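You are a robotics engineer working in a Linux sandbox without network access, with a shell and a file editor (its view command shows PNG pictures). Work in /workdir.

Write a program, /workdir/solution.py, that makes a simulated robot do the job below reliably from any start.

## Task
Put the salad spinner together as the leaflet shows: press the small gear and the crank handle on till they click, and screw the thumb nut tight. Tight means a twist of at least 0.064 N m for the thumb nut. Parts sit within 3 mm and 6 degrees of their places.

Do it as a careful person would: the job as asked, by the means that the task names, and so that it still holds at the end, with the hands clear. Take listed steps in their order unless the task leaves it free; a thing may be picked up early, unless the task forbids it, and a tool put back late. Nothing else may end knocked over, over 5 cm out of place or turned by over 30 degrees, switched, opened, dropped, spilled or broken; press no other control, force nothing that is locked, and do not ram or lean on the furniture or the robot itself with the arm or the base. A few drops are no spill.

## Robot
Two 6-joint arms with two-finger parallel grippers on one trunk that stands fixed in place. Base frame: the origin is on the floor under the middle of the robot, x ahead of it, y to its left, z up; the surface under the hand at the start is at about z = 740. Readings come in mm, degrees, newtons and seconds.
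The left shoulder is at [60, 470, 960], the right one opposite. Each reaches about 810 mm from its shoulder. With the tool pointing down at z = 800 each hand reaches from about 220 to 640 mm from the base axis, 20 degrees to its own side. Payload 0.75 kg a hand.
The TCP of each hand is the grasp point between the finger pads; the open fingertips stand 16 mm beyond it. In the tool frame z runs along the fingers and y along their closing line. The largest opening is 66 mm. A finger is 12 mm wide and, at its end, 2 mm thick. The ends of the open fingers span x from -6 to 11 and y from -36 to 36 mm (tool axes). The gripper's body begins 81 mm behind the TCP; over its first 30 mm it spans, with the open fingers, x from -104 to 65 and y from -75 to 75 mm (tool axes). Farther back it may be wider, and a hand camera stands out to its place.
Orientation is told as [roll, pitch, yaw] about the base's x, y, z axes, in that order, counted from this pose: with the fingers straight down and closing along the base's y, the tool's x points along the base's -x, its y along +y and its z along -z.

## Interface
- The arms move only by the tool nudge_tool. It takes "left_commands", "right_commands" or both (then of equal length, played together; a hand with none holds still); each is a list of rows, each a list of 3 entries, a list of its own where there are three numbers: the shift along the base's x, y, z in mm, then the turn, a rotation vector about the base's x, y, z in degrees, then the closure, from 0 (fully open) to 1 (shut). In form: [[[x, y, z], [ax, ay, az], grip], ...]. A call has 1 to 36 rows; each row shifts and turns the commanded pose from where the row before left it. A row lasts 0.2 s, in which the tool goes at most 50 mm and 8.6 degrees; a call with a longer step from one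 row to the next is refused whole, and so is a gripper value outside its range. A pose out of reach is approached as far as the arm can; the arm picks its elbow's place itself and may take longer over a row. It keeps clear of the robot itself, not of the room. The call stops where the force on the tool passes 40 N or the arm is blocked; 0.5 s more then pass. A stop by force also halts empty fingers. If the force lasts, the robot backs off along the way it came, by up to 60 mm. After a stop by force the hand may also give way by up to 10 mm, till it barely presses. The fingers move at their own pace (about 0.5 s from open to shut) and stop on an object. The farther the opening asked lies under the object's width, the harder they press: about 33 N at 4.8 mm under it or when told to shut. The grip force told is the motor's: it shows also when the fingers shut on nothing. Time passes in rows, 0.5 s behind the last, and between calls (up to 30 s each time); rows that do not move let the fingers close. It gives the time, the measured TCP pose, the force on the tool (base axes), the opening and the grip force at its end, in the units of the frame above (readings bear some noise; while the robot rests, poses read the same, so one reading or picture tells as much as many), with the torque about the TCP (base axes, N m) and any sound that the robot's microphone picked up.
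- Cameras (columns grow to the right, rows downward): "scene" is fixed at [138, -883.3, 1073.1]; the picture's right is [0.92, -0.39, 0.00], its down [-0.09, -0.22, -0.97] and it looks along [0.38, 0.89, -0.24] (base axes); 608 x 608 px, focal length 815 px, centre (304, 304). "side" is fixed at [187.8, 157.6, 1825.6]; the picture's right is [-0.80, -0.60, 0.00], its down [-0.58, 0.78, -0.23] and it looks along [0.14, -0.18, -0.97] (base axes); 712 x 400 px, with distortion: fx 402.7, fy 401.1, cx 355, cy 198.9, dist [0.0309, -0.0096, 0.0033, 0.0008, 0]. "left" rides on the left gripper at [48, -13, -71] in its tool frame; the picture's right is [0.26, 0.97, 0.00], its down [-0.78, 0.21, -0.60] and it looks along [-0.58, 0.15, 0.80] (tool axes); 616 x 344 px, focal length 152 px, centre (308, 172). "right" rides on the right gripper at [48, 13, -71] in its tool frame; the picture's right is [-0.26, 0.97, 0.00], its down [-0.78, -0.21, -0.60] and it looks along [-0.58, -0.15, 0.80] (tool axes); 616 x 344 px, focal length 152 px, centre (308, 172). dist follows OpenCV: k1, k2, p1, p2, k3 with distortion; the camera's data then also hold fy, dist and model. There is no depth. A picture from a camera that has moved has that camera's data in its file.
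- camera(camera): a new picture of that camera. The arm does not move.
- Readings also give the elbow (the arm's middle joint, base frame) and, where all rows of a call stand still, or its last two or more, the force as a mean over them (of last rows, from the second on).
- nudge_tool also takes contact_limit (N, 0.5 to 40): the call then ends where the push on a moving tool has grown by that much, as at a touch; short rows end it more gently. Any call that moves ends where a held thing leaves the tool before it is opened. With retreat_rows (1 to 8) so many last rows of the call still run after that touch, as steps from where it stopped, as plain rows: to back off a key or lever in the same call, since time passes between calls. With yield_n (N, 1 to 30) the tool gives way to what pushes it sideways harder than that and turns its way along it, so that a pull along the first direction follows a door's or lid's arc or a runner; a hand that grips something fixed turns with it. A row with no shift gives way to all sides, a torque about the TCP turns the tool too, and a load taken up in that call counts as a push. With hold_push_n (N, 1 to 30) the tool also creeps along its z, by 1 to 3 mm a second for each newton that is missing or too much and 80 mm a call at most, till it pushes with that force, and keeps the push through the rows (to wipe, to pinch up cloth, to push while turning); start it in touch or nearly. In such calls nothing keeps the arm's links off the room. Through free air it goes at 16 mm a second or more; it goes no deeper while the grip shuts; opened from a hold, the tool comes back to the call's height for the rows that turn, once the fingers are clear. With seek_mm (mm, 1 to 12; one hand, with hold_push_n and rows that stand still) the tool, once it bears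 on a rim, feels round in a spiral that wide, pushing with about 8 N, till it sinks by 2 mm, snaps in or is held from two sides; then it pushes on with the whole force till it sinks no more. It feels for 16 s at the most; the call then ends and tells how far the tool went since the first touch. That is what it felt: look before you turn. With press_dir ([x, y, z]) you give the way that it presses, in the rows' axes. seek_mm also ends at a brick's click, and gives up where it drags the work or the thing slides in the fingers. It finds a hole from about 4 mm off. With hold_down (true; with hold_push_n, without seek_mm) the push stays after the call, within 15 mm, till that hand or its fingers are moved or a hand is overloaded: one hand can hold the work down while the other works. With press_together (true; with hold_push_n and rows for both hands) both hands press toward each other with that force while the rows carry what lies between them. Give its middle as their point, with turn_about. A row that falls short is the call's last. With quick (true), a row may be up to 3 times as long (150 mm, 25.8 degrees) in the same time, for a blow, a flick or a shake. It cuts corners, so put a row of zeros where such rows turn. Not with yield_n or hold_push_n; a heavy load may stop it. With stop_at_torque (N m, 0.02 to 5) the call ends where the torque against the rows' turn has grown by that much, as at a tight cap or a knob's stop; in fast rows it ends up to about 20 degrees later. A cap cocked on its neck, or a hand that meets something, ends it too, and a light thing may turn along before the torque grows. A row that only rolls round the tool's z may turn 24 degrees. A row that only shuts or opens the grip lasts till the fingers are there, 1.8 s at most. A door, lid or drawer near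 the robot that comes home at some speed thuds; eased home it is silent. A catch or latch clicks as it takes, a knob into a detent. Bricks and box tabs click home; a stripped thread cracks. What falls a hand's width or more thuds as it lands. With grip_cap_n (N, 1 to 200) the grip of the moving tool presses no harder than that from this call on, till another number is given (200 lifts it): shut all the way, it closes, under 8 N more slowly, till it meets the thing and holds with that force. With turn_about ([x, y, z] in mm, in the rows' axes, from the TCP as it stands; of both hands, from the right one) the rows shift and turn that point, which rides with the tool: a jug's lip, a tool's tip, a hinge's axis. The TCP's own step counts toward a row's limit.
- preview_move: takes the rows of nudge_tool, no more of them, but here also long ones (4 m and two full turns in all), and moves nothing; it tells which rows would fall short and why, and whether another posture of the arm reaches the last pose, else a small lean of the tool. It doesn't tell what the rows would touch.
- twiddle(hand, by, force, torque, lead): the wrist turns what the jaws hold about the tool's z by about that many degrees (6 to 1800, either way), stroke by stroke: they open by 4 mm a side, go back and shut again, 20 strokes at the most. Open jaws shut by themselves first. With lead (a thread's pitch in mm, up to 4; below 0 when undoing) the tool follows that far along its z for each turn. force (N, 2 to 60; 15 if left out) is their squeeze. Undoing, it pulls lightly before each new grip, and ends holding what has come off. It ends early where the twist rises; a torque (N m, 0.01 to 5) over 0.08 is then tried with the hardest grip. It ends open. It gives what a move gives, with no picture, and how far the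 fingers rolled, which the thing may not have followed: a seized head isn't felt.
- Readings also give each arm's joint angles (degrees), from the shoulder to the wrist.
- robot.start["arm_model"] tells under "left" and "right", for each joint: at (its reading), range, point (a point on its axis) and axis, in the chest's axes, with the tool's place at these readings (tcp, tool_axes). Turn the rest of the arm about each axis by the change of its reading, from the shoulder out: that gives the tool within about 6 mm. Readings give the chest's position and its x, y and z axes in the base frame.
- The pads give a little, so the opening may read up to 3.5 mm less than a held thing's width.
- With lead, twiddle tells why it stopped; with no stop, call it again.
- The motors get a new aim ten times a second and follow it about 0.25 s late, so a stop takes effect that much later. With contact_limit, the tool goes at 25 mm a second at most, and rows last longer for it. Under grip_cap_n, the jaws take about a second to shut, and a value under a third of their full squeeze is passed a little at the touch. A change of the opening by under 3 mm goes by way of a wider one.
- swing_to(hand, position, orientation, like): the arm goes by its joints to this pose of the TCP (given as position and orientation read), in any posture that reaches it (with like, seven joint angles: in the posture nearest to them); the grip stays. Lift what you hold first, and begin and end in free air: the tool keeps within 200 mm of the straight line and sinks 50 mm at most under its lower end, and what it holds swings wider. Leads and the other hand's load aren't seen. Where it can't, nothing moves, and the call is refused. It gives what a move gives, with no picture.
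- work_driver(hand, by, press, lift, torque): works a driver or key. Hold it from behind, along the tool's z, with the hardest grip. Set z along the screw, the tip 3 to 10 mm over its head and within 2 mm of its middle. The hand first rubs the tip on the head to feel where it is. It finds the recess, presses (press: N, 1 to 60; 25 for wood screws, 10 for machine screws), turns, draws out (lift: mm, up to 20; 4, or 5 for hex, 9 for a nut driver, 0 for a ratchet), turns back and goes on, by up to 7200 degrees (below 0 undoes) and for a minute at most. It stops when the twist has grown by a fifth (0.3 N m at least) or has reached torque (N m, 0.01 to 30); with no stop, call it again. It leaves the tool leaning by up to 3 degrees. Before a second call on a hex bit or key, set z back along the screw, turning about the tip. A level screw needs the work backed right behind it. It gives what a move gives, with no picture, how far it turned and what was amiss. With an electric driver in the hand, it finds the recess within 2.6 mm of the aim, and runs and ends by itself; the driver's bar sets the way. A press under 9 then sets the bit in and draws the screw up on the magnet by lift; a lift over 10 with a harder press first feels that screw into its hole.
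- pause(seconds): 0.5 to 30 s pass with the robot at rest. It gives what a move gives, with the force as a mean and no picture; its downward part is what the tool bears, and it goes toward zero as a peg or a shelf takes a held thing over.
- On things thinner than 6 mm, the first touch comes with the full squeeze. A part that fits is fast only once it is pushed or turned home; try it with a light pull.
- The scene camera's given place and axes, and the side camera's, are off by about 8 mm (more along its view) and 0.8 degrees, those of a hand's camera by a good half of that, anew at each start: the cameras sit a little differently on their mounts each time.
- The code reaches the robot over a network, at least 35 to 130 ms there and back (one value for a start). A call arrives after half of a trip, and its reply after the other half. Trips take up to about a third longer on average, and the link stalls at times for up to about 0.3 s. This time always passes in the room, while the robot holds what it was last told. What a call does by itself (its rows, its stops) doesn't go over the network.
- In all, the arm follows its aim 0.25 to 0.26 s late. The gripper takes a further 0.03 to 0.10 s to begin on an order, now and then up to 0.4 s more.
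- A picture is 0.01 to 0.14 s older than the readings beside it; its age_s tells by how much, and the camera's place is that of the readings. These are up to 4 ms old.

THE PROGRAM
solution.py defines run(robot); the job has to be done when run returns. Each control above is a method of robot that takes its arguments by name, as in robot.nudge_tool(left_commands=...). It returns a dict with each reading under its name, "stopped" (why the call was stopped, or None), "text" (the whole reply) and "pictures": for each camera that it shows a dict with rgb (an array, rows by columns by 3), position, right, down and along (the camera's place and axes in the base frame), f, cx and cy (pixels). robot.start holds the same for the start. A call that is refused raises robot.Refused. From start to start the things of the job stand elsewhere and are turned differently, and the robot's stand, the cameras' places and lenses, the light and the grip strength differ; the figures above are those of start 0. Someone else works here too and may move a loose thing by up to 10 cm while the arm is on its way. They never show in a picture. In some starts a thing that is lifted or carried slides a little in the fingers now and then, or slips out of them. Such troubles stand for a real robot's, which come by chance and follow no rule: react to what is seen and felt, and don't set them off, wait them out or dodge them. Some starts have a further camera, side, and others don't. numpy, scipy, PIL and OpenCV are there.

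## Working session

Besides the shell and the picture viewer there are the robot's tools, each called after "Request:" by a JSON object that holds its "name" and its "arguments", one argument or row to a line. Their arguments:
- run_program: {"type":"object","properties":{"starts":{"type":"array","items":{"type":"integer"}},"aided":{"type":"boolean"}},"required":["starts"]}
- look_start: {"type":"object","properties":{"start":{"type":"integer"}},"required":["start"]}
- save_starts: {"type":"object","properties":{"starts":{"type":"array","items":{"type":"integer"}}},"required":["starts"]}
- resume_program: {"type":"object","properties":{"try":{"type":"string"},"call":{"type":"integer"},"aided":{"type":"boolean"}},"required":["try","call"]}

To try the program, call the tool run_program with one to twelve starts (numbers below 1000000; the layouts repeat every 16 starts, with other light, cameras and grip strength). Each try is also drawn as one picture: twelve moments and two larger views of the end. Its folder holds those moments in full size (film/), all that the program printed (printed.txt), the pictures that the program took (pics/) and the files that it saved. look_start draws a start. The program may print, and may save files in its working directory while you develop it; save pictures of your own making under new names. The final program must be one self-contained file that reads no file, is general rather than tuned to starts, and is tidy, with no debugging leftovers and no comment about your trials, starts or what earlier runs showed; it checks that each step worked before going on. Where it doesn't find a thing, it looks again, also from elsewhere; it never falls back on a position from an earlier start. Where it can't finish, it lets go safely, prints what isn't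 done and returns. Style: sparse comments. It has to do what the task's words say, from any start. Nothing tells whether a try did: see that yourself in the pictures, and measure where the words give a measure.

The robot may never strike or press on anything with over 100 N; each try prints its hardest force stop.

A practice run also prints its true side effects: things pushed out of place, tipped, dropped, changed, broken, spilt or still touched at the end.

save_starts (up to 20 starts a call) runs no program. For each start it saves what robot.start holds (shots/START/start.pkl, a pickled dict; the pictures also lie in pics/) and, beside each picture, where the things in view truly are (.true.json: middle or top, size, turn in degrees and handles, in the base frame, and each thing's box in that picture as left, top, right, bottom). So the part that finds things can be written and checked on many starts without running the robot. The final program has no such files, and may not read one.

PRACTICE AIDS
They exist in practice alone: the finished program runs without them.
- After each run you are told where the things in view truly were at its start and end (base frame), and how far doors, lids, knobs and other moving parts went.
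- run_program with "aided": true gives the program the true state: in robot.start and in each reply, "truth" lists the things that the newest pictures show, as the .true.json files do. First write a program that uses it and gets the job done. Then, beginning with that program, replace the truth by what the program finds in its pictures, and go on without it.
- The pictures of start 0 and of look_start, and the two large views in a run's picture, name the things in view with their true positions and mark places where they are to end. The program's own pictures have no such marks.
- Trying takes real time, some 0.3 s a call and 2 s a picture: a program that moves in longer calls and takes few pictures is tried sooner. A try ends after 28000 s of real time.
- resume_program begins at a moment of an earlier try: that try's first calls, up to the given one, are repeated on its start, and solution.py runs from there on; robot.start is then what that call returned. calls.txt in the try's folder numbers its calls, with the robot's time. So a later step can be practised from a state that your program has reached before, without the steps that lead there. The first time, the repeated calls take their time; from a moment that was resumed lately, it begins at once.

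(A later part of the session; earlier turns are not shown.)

```bash
cd /workdir && ls && wc -l src/* && cat src/50_job.py
```

```text
arm0.py
base.py
build.py
cal.pkl
cmd.txt
dev.py
e1.py
e2.py
e3.py
e4.py
e5.py
e6.py
e7.py
ed.py
fin.py
fing.pkl
fing.py
fing2.py
handle_set.pkl
handle_set2.pkl
hook.py
kin.py
kin_.py
lens2.py
lg.py
pics
plot.py
runs
shots
sm.py
solution.py
src
src_old1
start0
sv.pkl
t1.py
t10.py
t11.py
t12.py
t13.py
t14.py
t15.py
t16.py
t17.py
t18.py
t19.py
t2.py
t20.py
t21.py
t22.py
t23.py
t24.py
t25.py
t26.py
t27.py
t28.py
t29.py
t3.py
t30.py
t31.py
t32.py
t33.py
t34.py
t35.py
t36.py
t37.py
t38.py
t39.py
t4.py
t40.py
t41.py
t42.py
t43.py
t44.py
t45.py
t46.py
t47.py
t48.py
t49.py
t5.py
t50.py
t51.py
t52.py
t53.py
t54.py
t55.py
t56.py
t57.py
t6.py
t7.py
t8.py
t9.py
util.py
v
vis0.py
vis0_.py
x1.py
x10.py
x11.py
x12.py
x13.py
x14.py
x15.py
x2.py
x3.py
x4.py
x5.py
x6.py
x7.py
x8.py
x9.py
xr.py
  115 src/10_geometry.py
  175 src/20_vision.py
  112 src/30_shapes.py
  147 src/35_find.py
  269 src/40_arm.py
  730 src/50_job.py
 1548 total


# ---------------------------------------------------------------- the table

class Table:
    """A map of where the bare top shows and where the trays stand."""

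    CORNER, SIZE, STEP = np.array([160.0, -640.0]), (150, 320), 4.0

    def __init__(self, views, parts):
        self.cells = np.dstack([*(np.indices(self.SIZE) * self.STEP + self.CORNER[:, None, None]), np.zeros(self.SIZE)])
        wood = np.max([v.from_above(v.colour("wood") * v.clear(), TABLE, self.CORNER, self.SIZE, self.STEP) for v in views], 0)
        covered = (wood < 0.5) & (self.distance(parts["bowl"].p) > 78)
        self.tray = cv2.morphologyEx(covered.astype(np.uint8), cv2.MORPH_OPEN, np.ones((21, 21), np.uint8))
        self.margin = sum(cv2.distanceTransform(m, cv2.DIST_L2, 5) for m in (self.tray, 1 - self.tray)) * self.STEP
        self.front = min(pose.p[0] - FACES[name][0] for name, pose in parts.items())

    def distance(self, p):
        return np.linalg.norm(self.cells - flat(p), axis=2)

    def cell(self, p):
        return np.unravel_index(np.argmin(self.distance(p)), self.SIZE)

    def height(self, p):
        return TABLE + 4.0 * self.tray[self.cell(p)]

    def rims(self, p):
        """The trays' rims near p, as upright cylinders: x, y, radius, top."""
        cells = self.cells[(self.tray > 0) & (self.margin <= self.STEP) & (self.distance(p) < 70)]
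        return np.c_[cells[:, :2], np.tile([4.0, TABLE + 12], (len(cells), 1))]

    def best(self, cost, what):
        if not np.isfinite(cost.min()):
            raise Failed(f"there is no free place for the {what}")
        p = self.cells[np.unravel_index(np.argmin(cost), self.SIZE)]
        return flat(p, self.height(p))


# ---------------------------------------------------------------- the job

HEIGHTS = {"bowl": 86, "basket": 64, "disc": 44, "lid": 54, "gear": 14, "wheel": 37, "nut": 14, "handle": 30}
WIDTHS = {"basket": 24, "disc": 10.5, "lid": 29, "gear": 31, "wheel": 20.5, "nut": 25.7, "handle": 22}
# how high over a part's underside the fingertips stay
TIPS = {"basket": 14, "disc": 11, "lid": 10.5, "gear": 2, "wheel": 10, "nut": 3.5, "handle": 12}
SMALL = ("gear", "wheel", "nut", "handle")
# what a part goes on, how far off its axis, the heights at which it enters and sits, what it may lack, the push
Seat = namedtuple("Seat", "parent x entry home slack force")
SEATS = {
    "basket": Seat("bowl", 0, 25, 9, 5.0, 4), "disc": Seat("basket", 0, 64, 58, 3.0, 4),
    "lid": Seat("disc", 0, 44, 13, 3.5, 4), "gear": Seat("lid", 0, 31, 21, 2.5, 16),
    "wheel": Seat("lid", STUD, 54, 21, 3.0, 4), "nut": Seat("wheel", 0, 33, 30, 1.5, 4),
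    "handle": Seat("wheel", PIN, 37, 22, 2.5, 16),
}
CLICKS = ("gear", "handle")


def tool_frame(yaw, lean):
    return spin(yaw) @ rot([0, -lean, 0]) @ DOWN


def tool_yaw(R):
    return heading(R[:, 1]) - 90


def placed(name, pose):
    return [pose.p + solid @ pose.R.T for solid in SHAPES[name].solids]


def stud_error(p, R):
    """How far the stud of a lid in that pose points past the right shoulder."""
    return wrap(heading(shoulder("right") - p) - heading(R[:, 0]))


def clearance(points, cylinders):
    """How near the points come to each of these upright cylinders: x, y, radius, top."""
    sideways = np.linalg.norm(points[:, None, :2] - cylinders[:, :2], axis=2) - cylinders[:, 2]
    return np.maximum(sideways, points[:, None, 2] - cylinders[:, 3]).min(0)


def elbow_room(offset):
    """By how much the gripper clears the spinner and its crank when it picks something at that offset from it."""
    crank = 60 * unit([-0.55, -0.83, 0])
    return np.minimum(np.linalg.norm(offset[..., :2], axis=-1) - 145, np.linalg.norm((offset - crank)[..., :2], axis=-1) - 135)


def gripper_points(width):
    body = np.mgrid[-104:66:13, -75:76:15, -81:-80].reshape(3, -1).T
    camera = np.mgrid[35:66:15, -30:31:15, -62:-61].reshape(3, -1).T
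    fingers = [(a + (b - a) * t) for s in finger_solids(width) for a, b in zip(s[:4], s[4:]) for t in (0, 0.2, 0.5)]
    return np.vstack([body, camera, fingers])


class Job:
    def __init__(self, robot):
        self.link = Link(robot)
        self.arms = {side: Arm(self.link, side) for side in SIDE}
        self.calibration = Calibration(self.arms.values())
        self.parts, self.mounted, self.views, self.doubted = {}, ["bowl"], [], set()
        self.table, self.spot = None, np.array([390.0, 0.0, TABLE])
        self.beyond_pin = 1.2  # the handle's push tips the pin outward

    @property
    def ceiling(self):
        """The height at which a part or the fingertips pass over everything."""
        return max([TABLE + HEIGHTS["bowl"]] + [pose.p[2] + HEIGHTS[name] for name, pose in self.parts.items()]) + 30

    # ------------------------------------------------------------ looking round

    def park(self, arm):
        rest = np.array([300.0, self.spot[1] + 350.0 * SIDE[arm.side], 1000.0])
        if norm(arm.pose[0] - rest) > 40:
            arm.closure = 0.0
            arm.travel(rest, tool_frame(heading(self.spot - rest), 0), self.ceiling + 40, 45.0)

    def other(self, side):
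        return self.arms["left" if side == "right" else "right"]

    def take(self, side):
        """That arm, with the other one out of its way."""
        self.park(self.other(side))
        return self.arms[side]

    def nearest(self, p):
        return self.take(min(SIDE, key=lambda side: norm(shoulder(side) - p)))

    def lean_for(self, arm, p, reach=REACH):
        """How far the tool has to lean away from the shoulder to get to p."""
        yaw = heading(p - arm.shoulder)
        return next((a for a in range(41) if arm.stretch(p, tool_frame(yaw, a)) < reach), 41)

    def look_from(self, arm, p, height=0.0):
        p = flat(p, max(height, self.ceiling + 10))
        R = tool_frame(heading(p - arm.shoulder), min(self.lean_for(arm, p), 30))
        arm.closure = 0.0
        arm.travel(arm.drawn_in(p, R), R, p[2], 45.0)
        return arm.look()

    def set_up_cameras(self):
        self.views = []
        for side, arm in self.arms.items():
            views = [arm.look()]
            arm.bias += views[0].read[0] - arm.read("position")
            for x in (500, 320):
                arm.travel(np.array([x, 240.0 * SIDE[side], 1000.0]), DOWN, 960.0, 45.0)
                views.append(arm.look())
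            arm.lens = calibrate_lens(side, views)
            for view in views:
                view.place().maps.clear()
            arm.gain = white_balance(views[-1])
            for view in views:
                view.maps.clear()
            self.views += views

    def survey(self):
        self.set_up_cameras()
        self.calibration.sightings, close = [], []
        for view in self.views:
            for name in ("lid", "disc"):
                pose = detect(view, name)
                if pose and pose.score > 0.7:
                    self.calibration.add(view, name, pose, TABLE + 4, name)
        self.calibration.update()
        self.find_in_survey()
        for side, name in (("left", "disc"), ("right", "lid")):
            arm, group = self.take(side), name
            for back in (70, -30):
                p = (self.parts.get(name) or self.search(name)).p
                view = self.look_from(arm, p - back * unit(flat(p - arm.shoulder)))
                pose = detect(view, name, near=p, within=130)
                if pose:
                    group += " moved" * (norm(flat(pose.p - p)) > 18)
                    self.calibration.add(view, name, pose, TABLE + 4, group)
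                    self.parts[name] = pose
            close.append(view)
            self.calibration.update()
        self.find_in_survey()
        for name in FACES:
            if name not in self.parts:
                self.search(name)
        for view in close:
            self.review(view.place(), view.p)
        self.table = Table(self.views, self.parts)

    def taken_up(self, name):
        """Where a loose part can't be, since a large one stands there."""
        return [(pose.p, 85) for other, pose in self.parts.items() if name in SMALL and other not in SMALL]

    def find_in_survey(self):
        for name in FACES:
            found = [(pose.score / (1 + (norm(flat(pose.p - view.eye)) / 400) ** 2), pose) for view in self.views
                     for pose in [detect(view.place(), name, avoid=self.taken_up(name))] if pose]
            if found:
                self.parts[name] = max(found, key=lambda c: c[0])[1]

    def review(self, view, about):
        """Notes where the loose parts round that place have been moved to; tells whether any was."""
        moved = False
        for name, old in self.parts.items():
            if name not in self.mounted + [view.arm.holds] and norm(flat(old.p - about)) < FACES[name][0] + 210:
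                pose = detect(view, name, near=old.p, within=115, avoid=self.taken_up(name), known=old.R)
                if pose and pose.score > 0.4 and norm(flat(pose.p - old.p)) > 35:
                    self.parts[name], moved = pose, True
        return moved

    def level_of(self, name):
        """The height of a mounted part's underside."""
        return TABLE if name == "bowl" else self.level_of(SEATS[name].parent) + SEATS[name].home

    def search(self, name):
        """Looks for the part all over the table, beginning where it was last."""
        places = [np.array([x, y, 0.0]) for y in (-420, -220, 0, 220, 420) for x in (340, 500)]
        last = self.parts[name].p if name in self.parts else places[2]
        levels = [(self.level_of(name), ())] if name in self.mounted else [(TABLE + 2, self.taken_up(name))]
        if "lid" in self.mounted and name not in self.mounted:
            levels.append((self.level_of("lid") + 9, [(self.entry(name), 6)]))
        for place in [last] + sorted(places, key=lambda p: norm(flat(p - last))):
            view = self.look_from(self.nearest(place), place, 920.0)
            for level, avoid in levels:
                pose = detect(view, name, level, place, 260, avoid)
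                if pose and (level < TABLE + 15 or norm(flat(pose.p - self.parts["bowl"].p)) < 130):
                    self.parts[name] = pose
                    return pose
        raise Failed(f"the {name} is nowhere to be seen")

    def inspect(self, arm, name):
        """A close look with the open hand at a part of the spinner; what is mounted is taken to have moved along."""
        for _ in range(3):
            old = self.parts[name].p
            view = self.look_from(self.take(arm.side), old - 15 * unit(flat(old - arm.shoulder)))
            pose = detect(view, name, self.level_of(name), old, 130, known=self.parts[name].R) or self.search(name)
            for other in self.mounted:
                self.parts[other].p = self.parts[other].p + flat(pose.p - old) * (self.parts[other] is not pose)
            self.parts[name] = pose
            if norm(flat(pose.p - old)) < 25:
                return view
        raise Failed(f"the {name} can't be seen from close by")

    # ------------------------------------------------------------ picking up and setting down

    def obstacles(self, name):
        found = [(*pose.p[:2], 92 if other == "bowl" else FACES[other][0] + 3,
                  pose.p[2] + {"lid": 10, "disc": 11, "wheel": 22}.get(other, HEIGHTS[other]))
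                 for other, pose in self.parts.items() if other != name]
        pegs = [(*self.parts[other].at(x)[:2], 6, self.parts[other].p[2] + HEIGHTS[other])
                for other, x in (("disc", 0), ("lid", STUD), ("wheel", PIN)) if other != name]
        return np.array(found + pegs)

    def grasps(self, arm, name, lean):
        """Ways to take the part, as cost and tool's pose. A standing one is taken with at least that lean."""
        pose = self.parts[name]
        if lies(pose):
            for turn, tilt in [(0, -35), *product((0, 180), (0, 15, 30))]:
                R = tool_frame(heading(pose.R[:, 2]) + turn, tilt)
                yield (tilt + 35) * 2, pose.at(0, 23) - R @ [3, 0, 8], R
            return
        middle, span = (heading(-pose.R[:, 0]), 20) if name in ("lid", "wheel") else (heading(pose.p - arm.shoulder), 150)
        ways = {0: 0.0}
        if name == "lid":
            ways = {back: abs(stud_error(self.spot, spin(heading(arm.shoulder - self.spot) + back))) for back in (0, 180)}
        for turn, back in product(range(-span, span + 1, 10), ways):
            for tilt in np.arange(lean, 41, 2.0):
                R = tool_frame(middle + turn + back, tilt)
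                low = min((R @ [x, 0, 15.65])[2] for x in (-1, 8.65))
                p = flat(pose.p - R @ [2.5, 0, 10], pose.p[2] + TIPS[name] - low)
                if arm.stretch(p + 40 * UP, R) < REACH:
                    yield tilt + abs(turn) / span * 3 + ways[back], p, R
                    break

    def plan_grasp(self, arm, name, lean):
        """The cost and the tool's pose of the best grasp."""
        points, best = gripper_points(WIDTHS[name] + 18), (np.inf, None, None)
        obstacles, rims = self.obstacles(name), self.table.rims(self.parts[name].p)
        for cost, p, R in self.grasps(arm, name, lean):
            world, joints = p + points @ R.T, np.abs(arm.inverse(p, R))
            cost += (2 * np.maximum(12 - clearance(world, obstacles), 0).sum() + 5 * max(joints[5] - 160, 0)
                     + 1.5 * np.max(6 - clearance(world, rims), initial=0))
            if arm.stretch(p + 40 * UP, R) < REACH and joints[4] < 118 and cost < best[0]:
                best = cost, p, R
        return best

    def pick(self, arm, name, lean):
        for _ in range(6):
            _, p, R = self.plan_grasp(arm, name, lean)
            if p is None:
                raise Failed(f"the {name} is out of the {arm.side} arm's reach")
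            old = flat(self.parts[name].p, footing(self.parts[name]))
            arm.closure = 0.0
            arm.travel(arm.drawn_in(flat(p, max(p[2] + 42, old[2] + HEIGHTS[name] + 28)), R), R,
                       self.ceiling + 10 if norm(flat(arm.pose[0] - p)) > 25 else 0.0, 40.0)
< truncated lines 411-545 >
... - 45 * R[:, 2], R, 0.0)
        pose = detect(arm.look(), "bowl", TABLE, bowl, 130)
        if pose and norm(flat(pose.p - bowl)) > 12:
            return
        arm.move(p - 15 * R[:, 2], R, 10.0)
        if arm.lower(p, R):
            arm.grip(0)
            if 1.2 < arm.width < 7:
                p, R = arm.pose
                there = p + flat(self.spot - bowl)
                lift = 24 + max((HEIGHTS[name] for name in SMALL for t in np.linspace(0, 1, 9)
                                 if norm(flat(bowl + t * (self.spot - bowl) - self.parts[name].p)) < 105), default=0)
                arm.rise(lift, 8.0)
                arm.travel(there + lift * UP, R, 0.0, 12.0)
                arm.lower(there - 3 * UP, R)
                self.parts["bowl"].p = self.spot.copy()
            arm.grip(30)
        arm.move(arm.pose[0] - 50 * R[:, 2], R, 15.0)

    def make_room(self):
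        """Sets the bowl where both arms reach it, with no small part close by."""
        self.inspect(self.nearest(self.parts["bowl"].p), "bowl")
        self.spot = self.choose_spot()
        for _ in range(5):
            for name in SMALL:
                if elbow_room(self.parts[name].p - self.spot) < 0:
                    self.set_aside(name)
            if norm(flat(self.parts["bowl"].p - self.spot)) < 16:
                return
            arm = self.nearest(self.parts["bowl"].p)
            if self.review(self.inspect(arm, "bowl"), self.spot):
                self.spot = self.choose_spot()
            else:
                self.move_bowl(arm)
                self.inspect(arm, "bowl")
        raise Failed("the bowl could not be set in reach")

    # ------------------------------------------------------------ putting parts on

    def entry(self, name):
        seat = SEATS[name]
        return self.parts[seat.parent].at(seat.x + self.beyond_pin * (name == "handle"), seat.entry)

    def lid_turn(self, arm, p):
        """The lid's turn, within that arm's reach, with which its stud points at the right shoulder."""
        easy = self.level_turn(arm, p)
        error = stud_error(p, easy)
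        for angle in np.linspace(error - np.clip(error, -25, 25), 0, 12):
            tool = arm.tool_pose(p + 35 * UP, spin(angle) @ easy)
            if arm.stretch(*tool) < REACH - 5 and abs(arm.inverse(*tool)[5]) < 160:
                break
        return spin(angle) @ easy

    def meshing_turn(self, arm, stud):
        """The wheel's turn that puts its teeth between the gear's, with the crank pointing outward."""
        gear = self.parts["gear"]
        outward = heading(stud - gear.p)
        return spin(outward + wrap(6 - 0.4 * wrap(heading(gear.R[:, 0]) - outward, 30), 12))

    def bowl_change(self, before):
        """How much of the bowl's foot differs from an earlier picture of the idle hand."""
        now, bowl = before.arm.look(), self.parts["bowl"].p
        foot = np.vstack([turned((r, 0), (r, 20)) for r in range(56, 100, 4)])
        foot = now.pixels(bowl + foot[foot @ unit(flat(now.eye - bowl)) > 15])
        a, b = (np.diff(np.log([view.sample(gaussian_filter(layer, 1) + 15, foot) for layer in np.moveaxis(view.rgb, 2, 0)]), axis=0)
                for view in (before, now))
        return np.mean(np.linalg.norm(a - b - np.median(a - b, 1)[:, None], axis=0) > 0.09)

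    def measure(self, arm):
        """Looks at the held part and at what it goes on; gives how high it stands over its seat."""
        view, name = arm.look(), arm.holds
        seat = SEATS[name]
        part, parent = self.measure_held(arm, view), self.parts[seat.parent]
        if name == "handle":
            view.hide(view.hidden + placed("nut", Pose(parent.at(0, 22))))
        if name in SMALL:
            pose = fit(SHAPES[seat.parent], [view], parent, (6, 3, 2, 1.5), (4, 4, 2), 1.0, 3.0 * (seat.parent == "wheel") + 0.01)
            if pose.support > 0.35:
                self.parts[seat.parent] = parent = pose
            elif part.p[2] > self.entry(name)[2] + (18 if pose.support > 0.15 else 4):
                raise Failed(f"the {seat.parent} is not where it was")
        gap = part.p[2] - parent.at(seat.x, seat.home)[2]
        unseen = not part.support and (name in SMALL or gap > seat.entry - seat.home)
        if unseen or gap < -6 or name == "handle" and tilt_of(part.R) > 14:
            raise Failed(f"the {name} sits askew in the fingers")
        return gap

    def lid_under_handle(self, arm, lid):
        view = arm.look()
        view.hide(placed("handle", arm.part_pose()) + placed("wheel", self.parts["wheel"]))
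        guesses = [Pose(lid.p + shift, lid.R) for shift in [0] + [5 * toward(a) for a in range(0, 360, 90)]]
        return max((fit(SHAPES["lid"], [view], guess, (8, 4, 2, 1.5), (4, 4, 4), 4.0) for guess in guesses),
                   key=lambda pose: pose.support)

    def press_on_pin(self, arm, p, Q):
        """Feeds the handle bit by bit past the pin's top at p, then on till it clicks. False if it catches there."""
        level = self.lid_under_handle(arm, self.parts["lid"])
        for depth in (0, 4):
            left = arm.push(*arm.tool_pose(p - depth * UP, Q), 0.0)
            lid = self.lid_under_handle(arm, level)
            tips = lid.support < 0.7 * level.support or tilt_of(lid.R) > 3.2
            if self.link.snapped:
                return True
            if tips or left > 2.5:
                self.beyond_pin = min(self.beyond_pin + 1.2 * tips, 3.6)
                return False
        arm.push(*arm.tool_pose(flat(arm.part_pose().p, p[2] - 20), Q), SEATS["handle"].force)
        if not self.link.snapped:
            raise Failed("the handle does not click on")
        return True

    def insert(self, arm, name, Q):
        """Brings the held part down on its seat; where it catches, tries again a little to the side."""
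        seat = SEATS[name]
        depth, self.link.snapped = seat.entry - seat.home, False
        out = unit(flat(self.entry(name) - arm.shoulder))
        across, stride = np.cross(UP, out), 1.3 if name in SMALL else 3.0
        for a, b in ((0, 0), (0, 0), (-1, 0), (1, 0), (0, 1), (0, -1), (1.5, 1.5), (-1.5, -1.5), (1.5, -1.5), (-1.5, 1.5)):
            target = lambda: self.entry(name) + stride * (a * out + b * across)
            arm.lower(*arm.tool_pose(target() + (10 if name == "handle" else 8) * UP, Q))
            if self.measure(arm) > depth:
                arm.aim(arm.held.p, target(), 0.55 if name in ("nut", "handle") else 0.8)
            arm.dip(max(arm.part_pose().p[2] - target()[2], 0) + 3)
            if name == "handle":
                if self.press_on_pin(arm, target(), Q):
                    return
                arm.rise(22, 5.0)
                self.measure(arm)
                continue
            home = target() - (depth + 5) * UP
            arm.push(*arm.tool_pose(home, Q), 0.0)
            if name in CLICKS and self.link.snapped:
                return
            gap = self.measure(arm)
            if gap < depth - 2 or gap < seat.slack:
                arm.push(*arm.tool_pose(flat(arm.part_pose().p, home[2]), Q), seat.force)
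                if name in CLICKS and self.link.snapped:
                    return
                gap = self.measure(arm) if gap > seat.slack else gap
            if gap < seat.slack:
                return
            if name == "wheel" and gap < 13:
                Q = spin(wrap(heading(Q[:, 0]) + 4 - heading(self.entry(name) - self.parts["gear"].p), 12)
                         + heading(self.entry(name) - self.parts["gear"].p))
            arm.rise(max(depth - gap, 0) + (9 if name == "nut" else 16), 5.0)
        raise Failed(f"the {name} does not go on")

    def seated(self, arm, name):
        """Looks whether the part sits in its place."""
        seat = SEATS[name]
        home = self.parts[seat.parent].at(seat.x, seat.home)
        view = self.look_from(arm, home - 15 * unit(flat(home - arm.shoulder)))
        pose = detect(view, name, home[2], home, 45, known=self.parts[name].R)
        if pose is None:
            return False
        self.parts[name] = pose
        return norm(flat(pose.p - home)) < 7 and pose.p[2] - home[2] < seat.slack + 1.5 and tilt_of(pose.R) < 4

    def press_home(self, arm, name):
        """Presses on the part's top with the shut fingers."""
        if self.seated(arm, name):
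            R, top = arm.pose[1], self.parts[name].at(0, HEIGHTS[name])
            p = top - R @ [3.8, 0, 15.65]
            arm.closure = 1.0
            arm.travel(p + 25 * UP, R, 0.0, 15.0)
            arm.lower(p + 4 * UP, R)
            arm.push(p - 8 * UP, R, 28.0, 3.0)
            arm.rise(35)

    def put_on(self, name):
        seat = SEATS[name]
        arm, lean, needed = self.choose_arm(name, self.entry(name))
        if name in SMALL and needed > max(lean + 8, 20):
            self.set_aside(name)
            arm, lean, _ = self.choose_arm(name, self.entry(name))
        view = self.inspect(arm, name if name in self.mounted else seat.parent)
        if name == "basket" and norm(flat(self.parts["bowl"].p - self.spot)) > 30:
            self.make_room()
            view = self.inspect(self.take(arm.side), "bowl")
        if name == "wheel":
            self.parts["gear"] = detect(view, "gear", self.level_of("gear"), self.parts["lid"].p, 20) or self.parts["gear"]
        before = None if name in SMALL else self.other(arm.side).look()
        target = self.entry(name)
        self.pick(arm, name, self.lean_for(arm, target + 35 * UP, REACH - 15))
        if lies(self.parts[name]):
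            raise Failed(f"the {name} has fallen over")
        Q = {"wheel": self.meshing_turn, "lid": self.lid_turn}.get(name, self.level_turn)(arm, target)
        self.carry(arm, target + 25 * UP if name in SMALL else flat(target, self.ceiling), Q)
        self.measure(arm)
        if before and name not in self.doubted and self.bowl_change(before) > 0.16:
            self.doubted.add(name)
            raise Failed("the spinner seems to have been moved")
        self.insert(arm, name, Q)
        self.release(arm)
        if name in CLICKS and not self.link.snapped:
            self.press_home(arm, name)
        if not self.seated(arm, name) and not (name in CLICKS and self.link.snapped):
            raise Failed(f"the {name} is not in its place")
        self.mounted += [name] * (name not in self.mounted)

    def turn_lid(self):
        """Puts the lid on anew if its stud points away from the right arm."""
        if abs(stud_error(self.parts["lid"].p, self.parts["lid"].R)) > 50:
            self.put_on("lid")

    # ------------------------------------------------------------ the thumb nut

    def find_nut(self, view):
        wheel = self.parts["wheel"]
        nut = detect(view, "nut", min(self.parts["nut"].p[2], wheel.p[2] + 27), wheel.p, 40)
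        if nut is None:
            raise Failed("the nut is not on the stud")
        self.parts["nut"] = nut
        return flat(nut.p, wheel.p[2] + 43)

    def turn_till_tight(self, arm, free):
        """Small turns at the thread's end, bearing down so that the spinner stays put. free is the idle torque."""
        arm.grip(0, grip_cap_n=20)
        p, R = arm.pose
        arm.move(p - 4 * UP, R)
        twists = [0.0, 0.0]
        while len(twists) < 14 and arm.twist < 170 and sum(twists[-2:]) < 0.32 and twists[-1] < 0.22:
            arm.roll(2.5)
            twists.append(arm.read("torque")[2] - free)
        arm.send([arm.joints])
        return max(twists) > 0.22 or sorted(twists)[-3] > 0.11 or sum(twists[-2:]) > 0.32

    def screw_nut(self):
        arm = self.nearest(self.parts["nut"].p)
        arm.reset_command()
        p = self.find_nut(self.inspect(arm, "wheel"))
        R = tool_frame(heading(p - arm.shoulder) + 150, 0)
        arm.closure = 1 - 38 / OPEN
        arm.travel(p + 35 * UP, R, 0.0)
        if not arm.lower(p + UP, R):
            raise Failed("the fingers don't get round the nut")
        arm.send([arm.joints])
        free, tight = [0.0], False
        for _ in range(14):
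            arm.grip(0, grip_cap_n=15)
            if abs(arm.width - WIDTHS["nut"]) > 2.5:
                break
            stopped = arm.roll(150 - arm.twist, 20.0, stop_at_torque=0.08)
            free += [] if stopped else [arm.read("torque")[2]]
            arm.grip(37)
            if stopped:
                arm.roll(min(100 - arm.twist, 0))
                p = self.find_nut(arm.look())
                arm.aim(np.zeros(3), flat(p, arm.pose[0][2]), 1.2)
                tight = self.turn_till_tight(arm, np.median(free))
                if tight:
                    break
                arm.grip(37)
            miss = p - arm.pose[0]
            arm.play_rows([(0.6 * miss * (np.abs(miss) > [1.5, 1.5, 2.0]), np.zeros(3))])
            arm.roll(-150 - arm.twist)
        arm.grip(38, grip_cap_n=200)
        arm.rise(35)
        self.find_nut(self.inspect(arm, "wheel"))
        if not tight or self.parts["nut"].p[2] - self.parts["wheel"].p[2] > 26.5:
            raise Failed("the nut is not tight")

    # ------------------------------------------------------------ the whole job

    def let_go(self):
        """Sets down what a hand still holds, and draws the hands up."""
        for arm in self.arms.values():
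            name = arm.holds
            if name and arm.width > 0.5 * WIDTHS[name]:
                arm.rise(max(self.ceiling - arm.part_pose().p[2], 0), 8.0)
                self.put_aside(arm)
            elif arm.pose[0][2] < self.ceiling - 10:
                arm.grip(min(arm.width + 14, OPEN), grip_cap_n=200)
                arm.rise(self.ceiling + 10 - arm.pose[0][2])
            arm.holds = None

    def attempt(self, step, tries=6):
        for _ in range(tries):
            try:
                self.let_go()
                step()
                return True
            except Failed as trouble:
                print(f"Trouble: {trouble}.")
        return False

    def steps(self):
        put = lambda name: lambda: self.put_on(name)
        return [("find the parts", self.survey), ("set the bowl in reach", self.make_room),
                ("put the basket in", put("basket")), ("put the drive disc on", put("disc")),
                ("put the lid on", put("lid")), ("turn the lid's stud into reach", self.turn_lid),
                ("press the small gear on", put("gear")), ("put the crank wheel on", put("wheel")),
                ("put the thumb nut on", put("nut")), ("screw the thumb nut tight", self.screw_nut),
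                ("press the crank handle on", put("handle"))]

    def clear_hands(self):
        for arm in self.arms.values():
            self.park(arm)


def run(robot):
    job = Job(robot)
    steps = job.steps()
    while steps and job.attempt(steps[0][1]):
        steps.pop(0)
    job.attempt(job.clear_hands)
    print("Not done: " + "; ".join(words for words, _ in steps) if steps else "The salad spinner is put together.")
```

```bash
cd /workdir && sed -n 268,420p src/50_job.py
```

```text
    def plan_grasp(self, arm, name, lean):
        """The cost and the tool's pose of the best grasp."""
        points, best = gripper_points(WIDTHS[name] + 18), (np.inf, None, None)
        obstacles, rims = self.obstacles(name), self.table.rims(self.parts[name].p)
        for cost, p, R in self.grasps(arm, name, lean):
            world, joints = p + points @ R.T, np.abs(arm.inverse(p, R))
            cost += (2 * np.maximum(12 - clearance(world, obstacles), 0).sum() + 5 * max(joints[5] - 160, 0)
                     + 1.5 * np.max(6 - clearance(world, rims), initial=0))
            if arm.stretch(p + 40 * UP, R) < REACH and joints[4] < 118 and cost < best[0]:
                best = cost, p, R
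        return best

    def pick(self, arm, name, lean):
        for _ in range(6):
            _, p, R = self.plan_grasp(arm, name, lean)
            if p is None:
                raise Failed(f"the {name} is out of the {arm.side} arm's reach")
            old = flat(self.parts[name].p, footing(self.parts[name]))
            arm.closure = 0.0
            arm.travel(arm.drawn_in(flat(p, max(p[2] + 42, old[2] + HEIGHTS[name] + 28)), R), R,
                       self.ceiling + 10 if norm(flat(arm.pose[0] - p)) > 25 else 0.0, 40.0)
            pose = detect(arm.look(), name, old[2], old, 120, known=self.parts[name].R)
            if pose is None:
                self.search(name)
                self.take(arm.side)
                continue
            self.parts[name] = pose
            error = footing(pose) - self.table.height(pose.p)
            if name in SMALL and abs(error) < 5:
                pose.p[2] -= error / 2
            _, q, Q = self.plan_grasp(arm, name, lean)
            if q is None or norm(q - p) > 20 or norm(rotvec(Q @ R.T)) > 25:
                continue
            arm.closure = 1 - (WIDTHS[name] + 18) / OPEN
            arm.move(q + 24 * UP, Q)
            if arm.lower(q, Q) or arm.pose[0][2] < q[2] + (3 if name in ("gear", "nut") else 5):
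                arm.grip(0)
                if abs(arm.width - WIDTHS[name]) < 2.5:
                    p, R = arm.pose
                    arm.holds, arm.held = name, Pose(R.T @ (pose.p - p) * [1, 0, 1], R.T @ pose.R)
                    return arm.rise(25, 8.0)
                arm.grip(WIDTHS[name] + 18)
            arm.rise(45)
        raise Failed(f"the {name} could not be gripped")

    def carry(self, arm, p, Q):
        """Takes the held part over everything to that pose."""
        tool, R = arm.tool_pose(p, Q)
        arm.travel(arm.drawn_in(tool, R), R, tool[2] + max(self.ceiling - p[2], 0), 25.0)

    def level_turn(self, arm, p):
        """The held part's turn with which it lies level at p and the tool looks away from the shoulder."""
        return spin(heading(arm.part_pose().R[:, 0]) + heading(p - arm.shoulder) - tool_yaw(arm.pose[1]))

    def measure_held(self, arm, view):
        name = arm.holds
        if arm.width < 0.5 * WIDTHS[name]:
            raise Failed(f"the {name} has slipped out of the fingers")
        guess = Pose(view.p + view.R @ arm.held.p, view.R @ arm.held.R)
        start = slide(HELD[name], view, guess, {"wheel": range(-16, 17, 2), "gear": range(-15, 15, 5)}.get(name, (0,)),
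                      (-15, -9, 0, 9, 15) if name == "handle" else (0,))
        tip = 5.0 if name == "handle" else 1.5 if name in SMALL else 3.0
        refine = lambda pose: fit(HELD[name], [view], pose, (3, 2, 1.5), (3, 1, 3), (1.0, tip),
                                  3.0 if name in ("gear", "wheel") else 0.01, spin(tool_yaw(view.R)))
        pose = refine(start)
        if name == "handle":  # it pivots on its knob; white before the white lid, a slide takes good evidence
            knob = guess.at(0, 22)
            tipped = [(abs(a), refine(Pose(knob + T @ (guess.p - knob), T @ guess.R)))
                      for a in range(-16, 49, 8) for T in [rot(a * view.R[:, 1])]]
            pivoted = max(tipped, key=lambda c: c[1].support - 0.004 * c[0])[1]
            pose = pose if 1.1 - pose.support < 0.6 * (1.1 - pivoted.support) else pivoted
        pose = pose if pose.support > (0.1 if name == "basket" else 0.33) else guess
        arm.held = Pose(view.R.T @ (pose.p - view.p), view.R.T @ pose.R, pose.support)
        view.hide(placed(name, pose))
        return pose

    def release(self, arm):
        name, pose = arm.holds, arm.part_pose()
        arm.grip(WIDTHS[name] + 14)
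        self.parts[name], arm.holds = pose, None
        arm.rise(max(30, pose.p[2] + HEIGHTS[name] + 28 - arm.pose[0][2]))

    def free_place(self, arm, name):
        """An even place in easy reach of that arm, clear of the other parts and of the spinner."""
        table, radius = self.table, FACES[name][0]
        room = np.min([table.distance(pose.p) - FACES[other][0] for other, pose in self.parts.items() if other != name], 0)
        room -= radius + 20 * (name == "wheel")
        apart = np.minimum(*(elbow_room(table.cells - p) for p in (self.spot, self.parts["bowl"].p))) - radius
        reach, lack = table.distance(arm.shoulder), lambda have, want: np.maximum(want - have, 0)
        cost = (table.distance(self.parts[name].p) / 20 + lack(room, 70) + 30 * lack(room, 25) + 12 * lack(apart, 8)
                + lack(table.margin - radius, 35) + 30 * lack(table.margin - radius, 12) + lack(500, reach) / 4)
        if lies(self.parts[name]):
            cost += lack(room, 160) + np.abs(reach - 440)
        usable = ((reach > 260) & (reach < 580) & (table.cells[..., 0] > table.front + radius + 10)
                  & (np.abs(table.cells[..., 1]) < 470))
        return table.best(np.where(usable, cost, np.inf), name)

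    def choose_arm(self, name, target=None):
        """The arm that can take the part, and bring it to the target, with the least lean."""
        options = []
        for side, arm in self.arms.items():
            lean = 0 if target is None else self.lean_for(arm, target + 35 * UP, REACH - 15)
            cost, _, R = self.plan_grasp(arm, name, lean)
            if R is not None:
                options.append((cost + 12 * (side == "left"), side, lean, tilt_of(R @ DOWN)))
        if not options:
            self.search(name)
            raise Failed(f"the {name} is out of reach")
        _, side, lean, needed = min(options)
        return self.take(side), lean, needed

    def put_aside(self, arm):
        """Sets a large part back, and a small one on a free place; a fallen one upright if the grip allows it."""
        name, self.link.snapped = arm.holds, False
        for _ in range(3):
            p = self.free_place(arm, name) if name in SMALL else self.parts[name].p
            Q = self.level_turn(arm, p) if name in SMALL else spin(heading(self.parts[name].R[:, 0]))
            if lies(self.parts[name]) and tilt_of(arm.tool_pose(p, Q)[1] @ DOWN) > 55:
                p, Q = p + LYING_HEIGHT * UP, spin(heading(p - arm.shoulder)) @ LYING
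            self.carry(arm, p + 70 * UP, Q)
            view = arm.look()
            self.measure_held(arm, view)
            if not self.review(view, p):
                break
        arm.lower(*arm.tool_pose(p + 2 * UP, Q))
        arm.push(*arm.tool_pose(p - 4 * UP, Q), 0.0, 3.0)
        self.release(arm)

    def set_aside(self, name):
        arm = self.choose_arm(name)[0]
        self.pick(arm, name, 0)
        self.put_aside(arm)

    # ------------------------------------------------------------ making room

    def choose_spot(self):
        """Where on the bare table both arms can work on the spinner."""
        table, bowl = self.table, self.parts["bowl"].p
        cost = sum((np.maximum(table.distance(shoulder(side)) - 560, 0) / scale) ** 2
                   for side, scale in (("left", 40), ("right", 50)))
        cost += sum(0.5 * (elbow_room(self.parts[name].p - table.cells) < 5) for name in SMALL)
        cost += (np.maximum(100 - table.margin, 0) / 18) ** 2 + table.distance(bowl) / 800 + 0.3
        usable = (table.tray == 0) & (table.margin > 82) & (table.cells[..., 0] > max(table.front + 68, 350))
        for name in ("basket", "disc", "lid"):
            usable &= table.distance(self.parts[name].p) > FACES[name][0] + 105
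        cost[table.cell(bowl)] -= 0.3
        usable[table.cell(bowl)] = True
        return table.best(np.where(usable, cost, np.inf), "bowl")

    def move_bowl(self, arm):
        bowl = self.parts["bowl"].p
        out = unit(flat(arm.shoulder - bowl))
```

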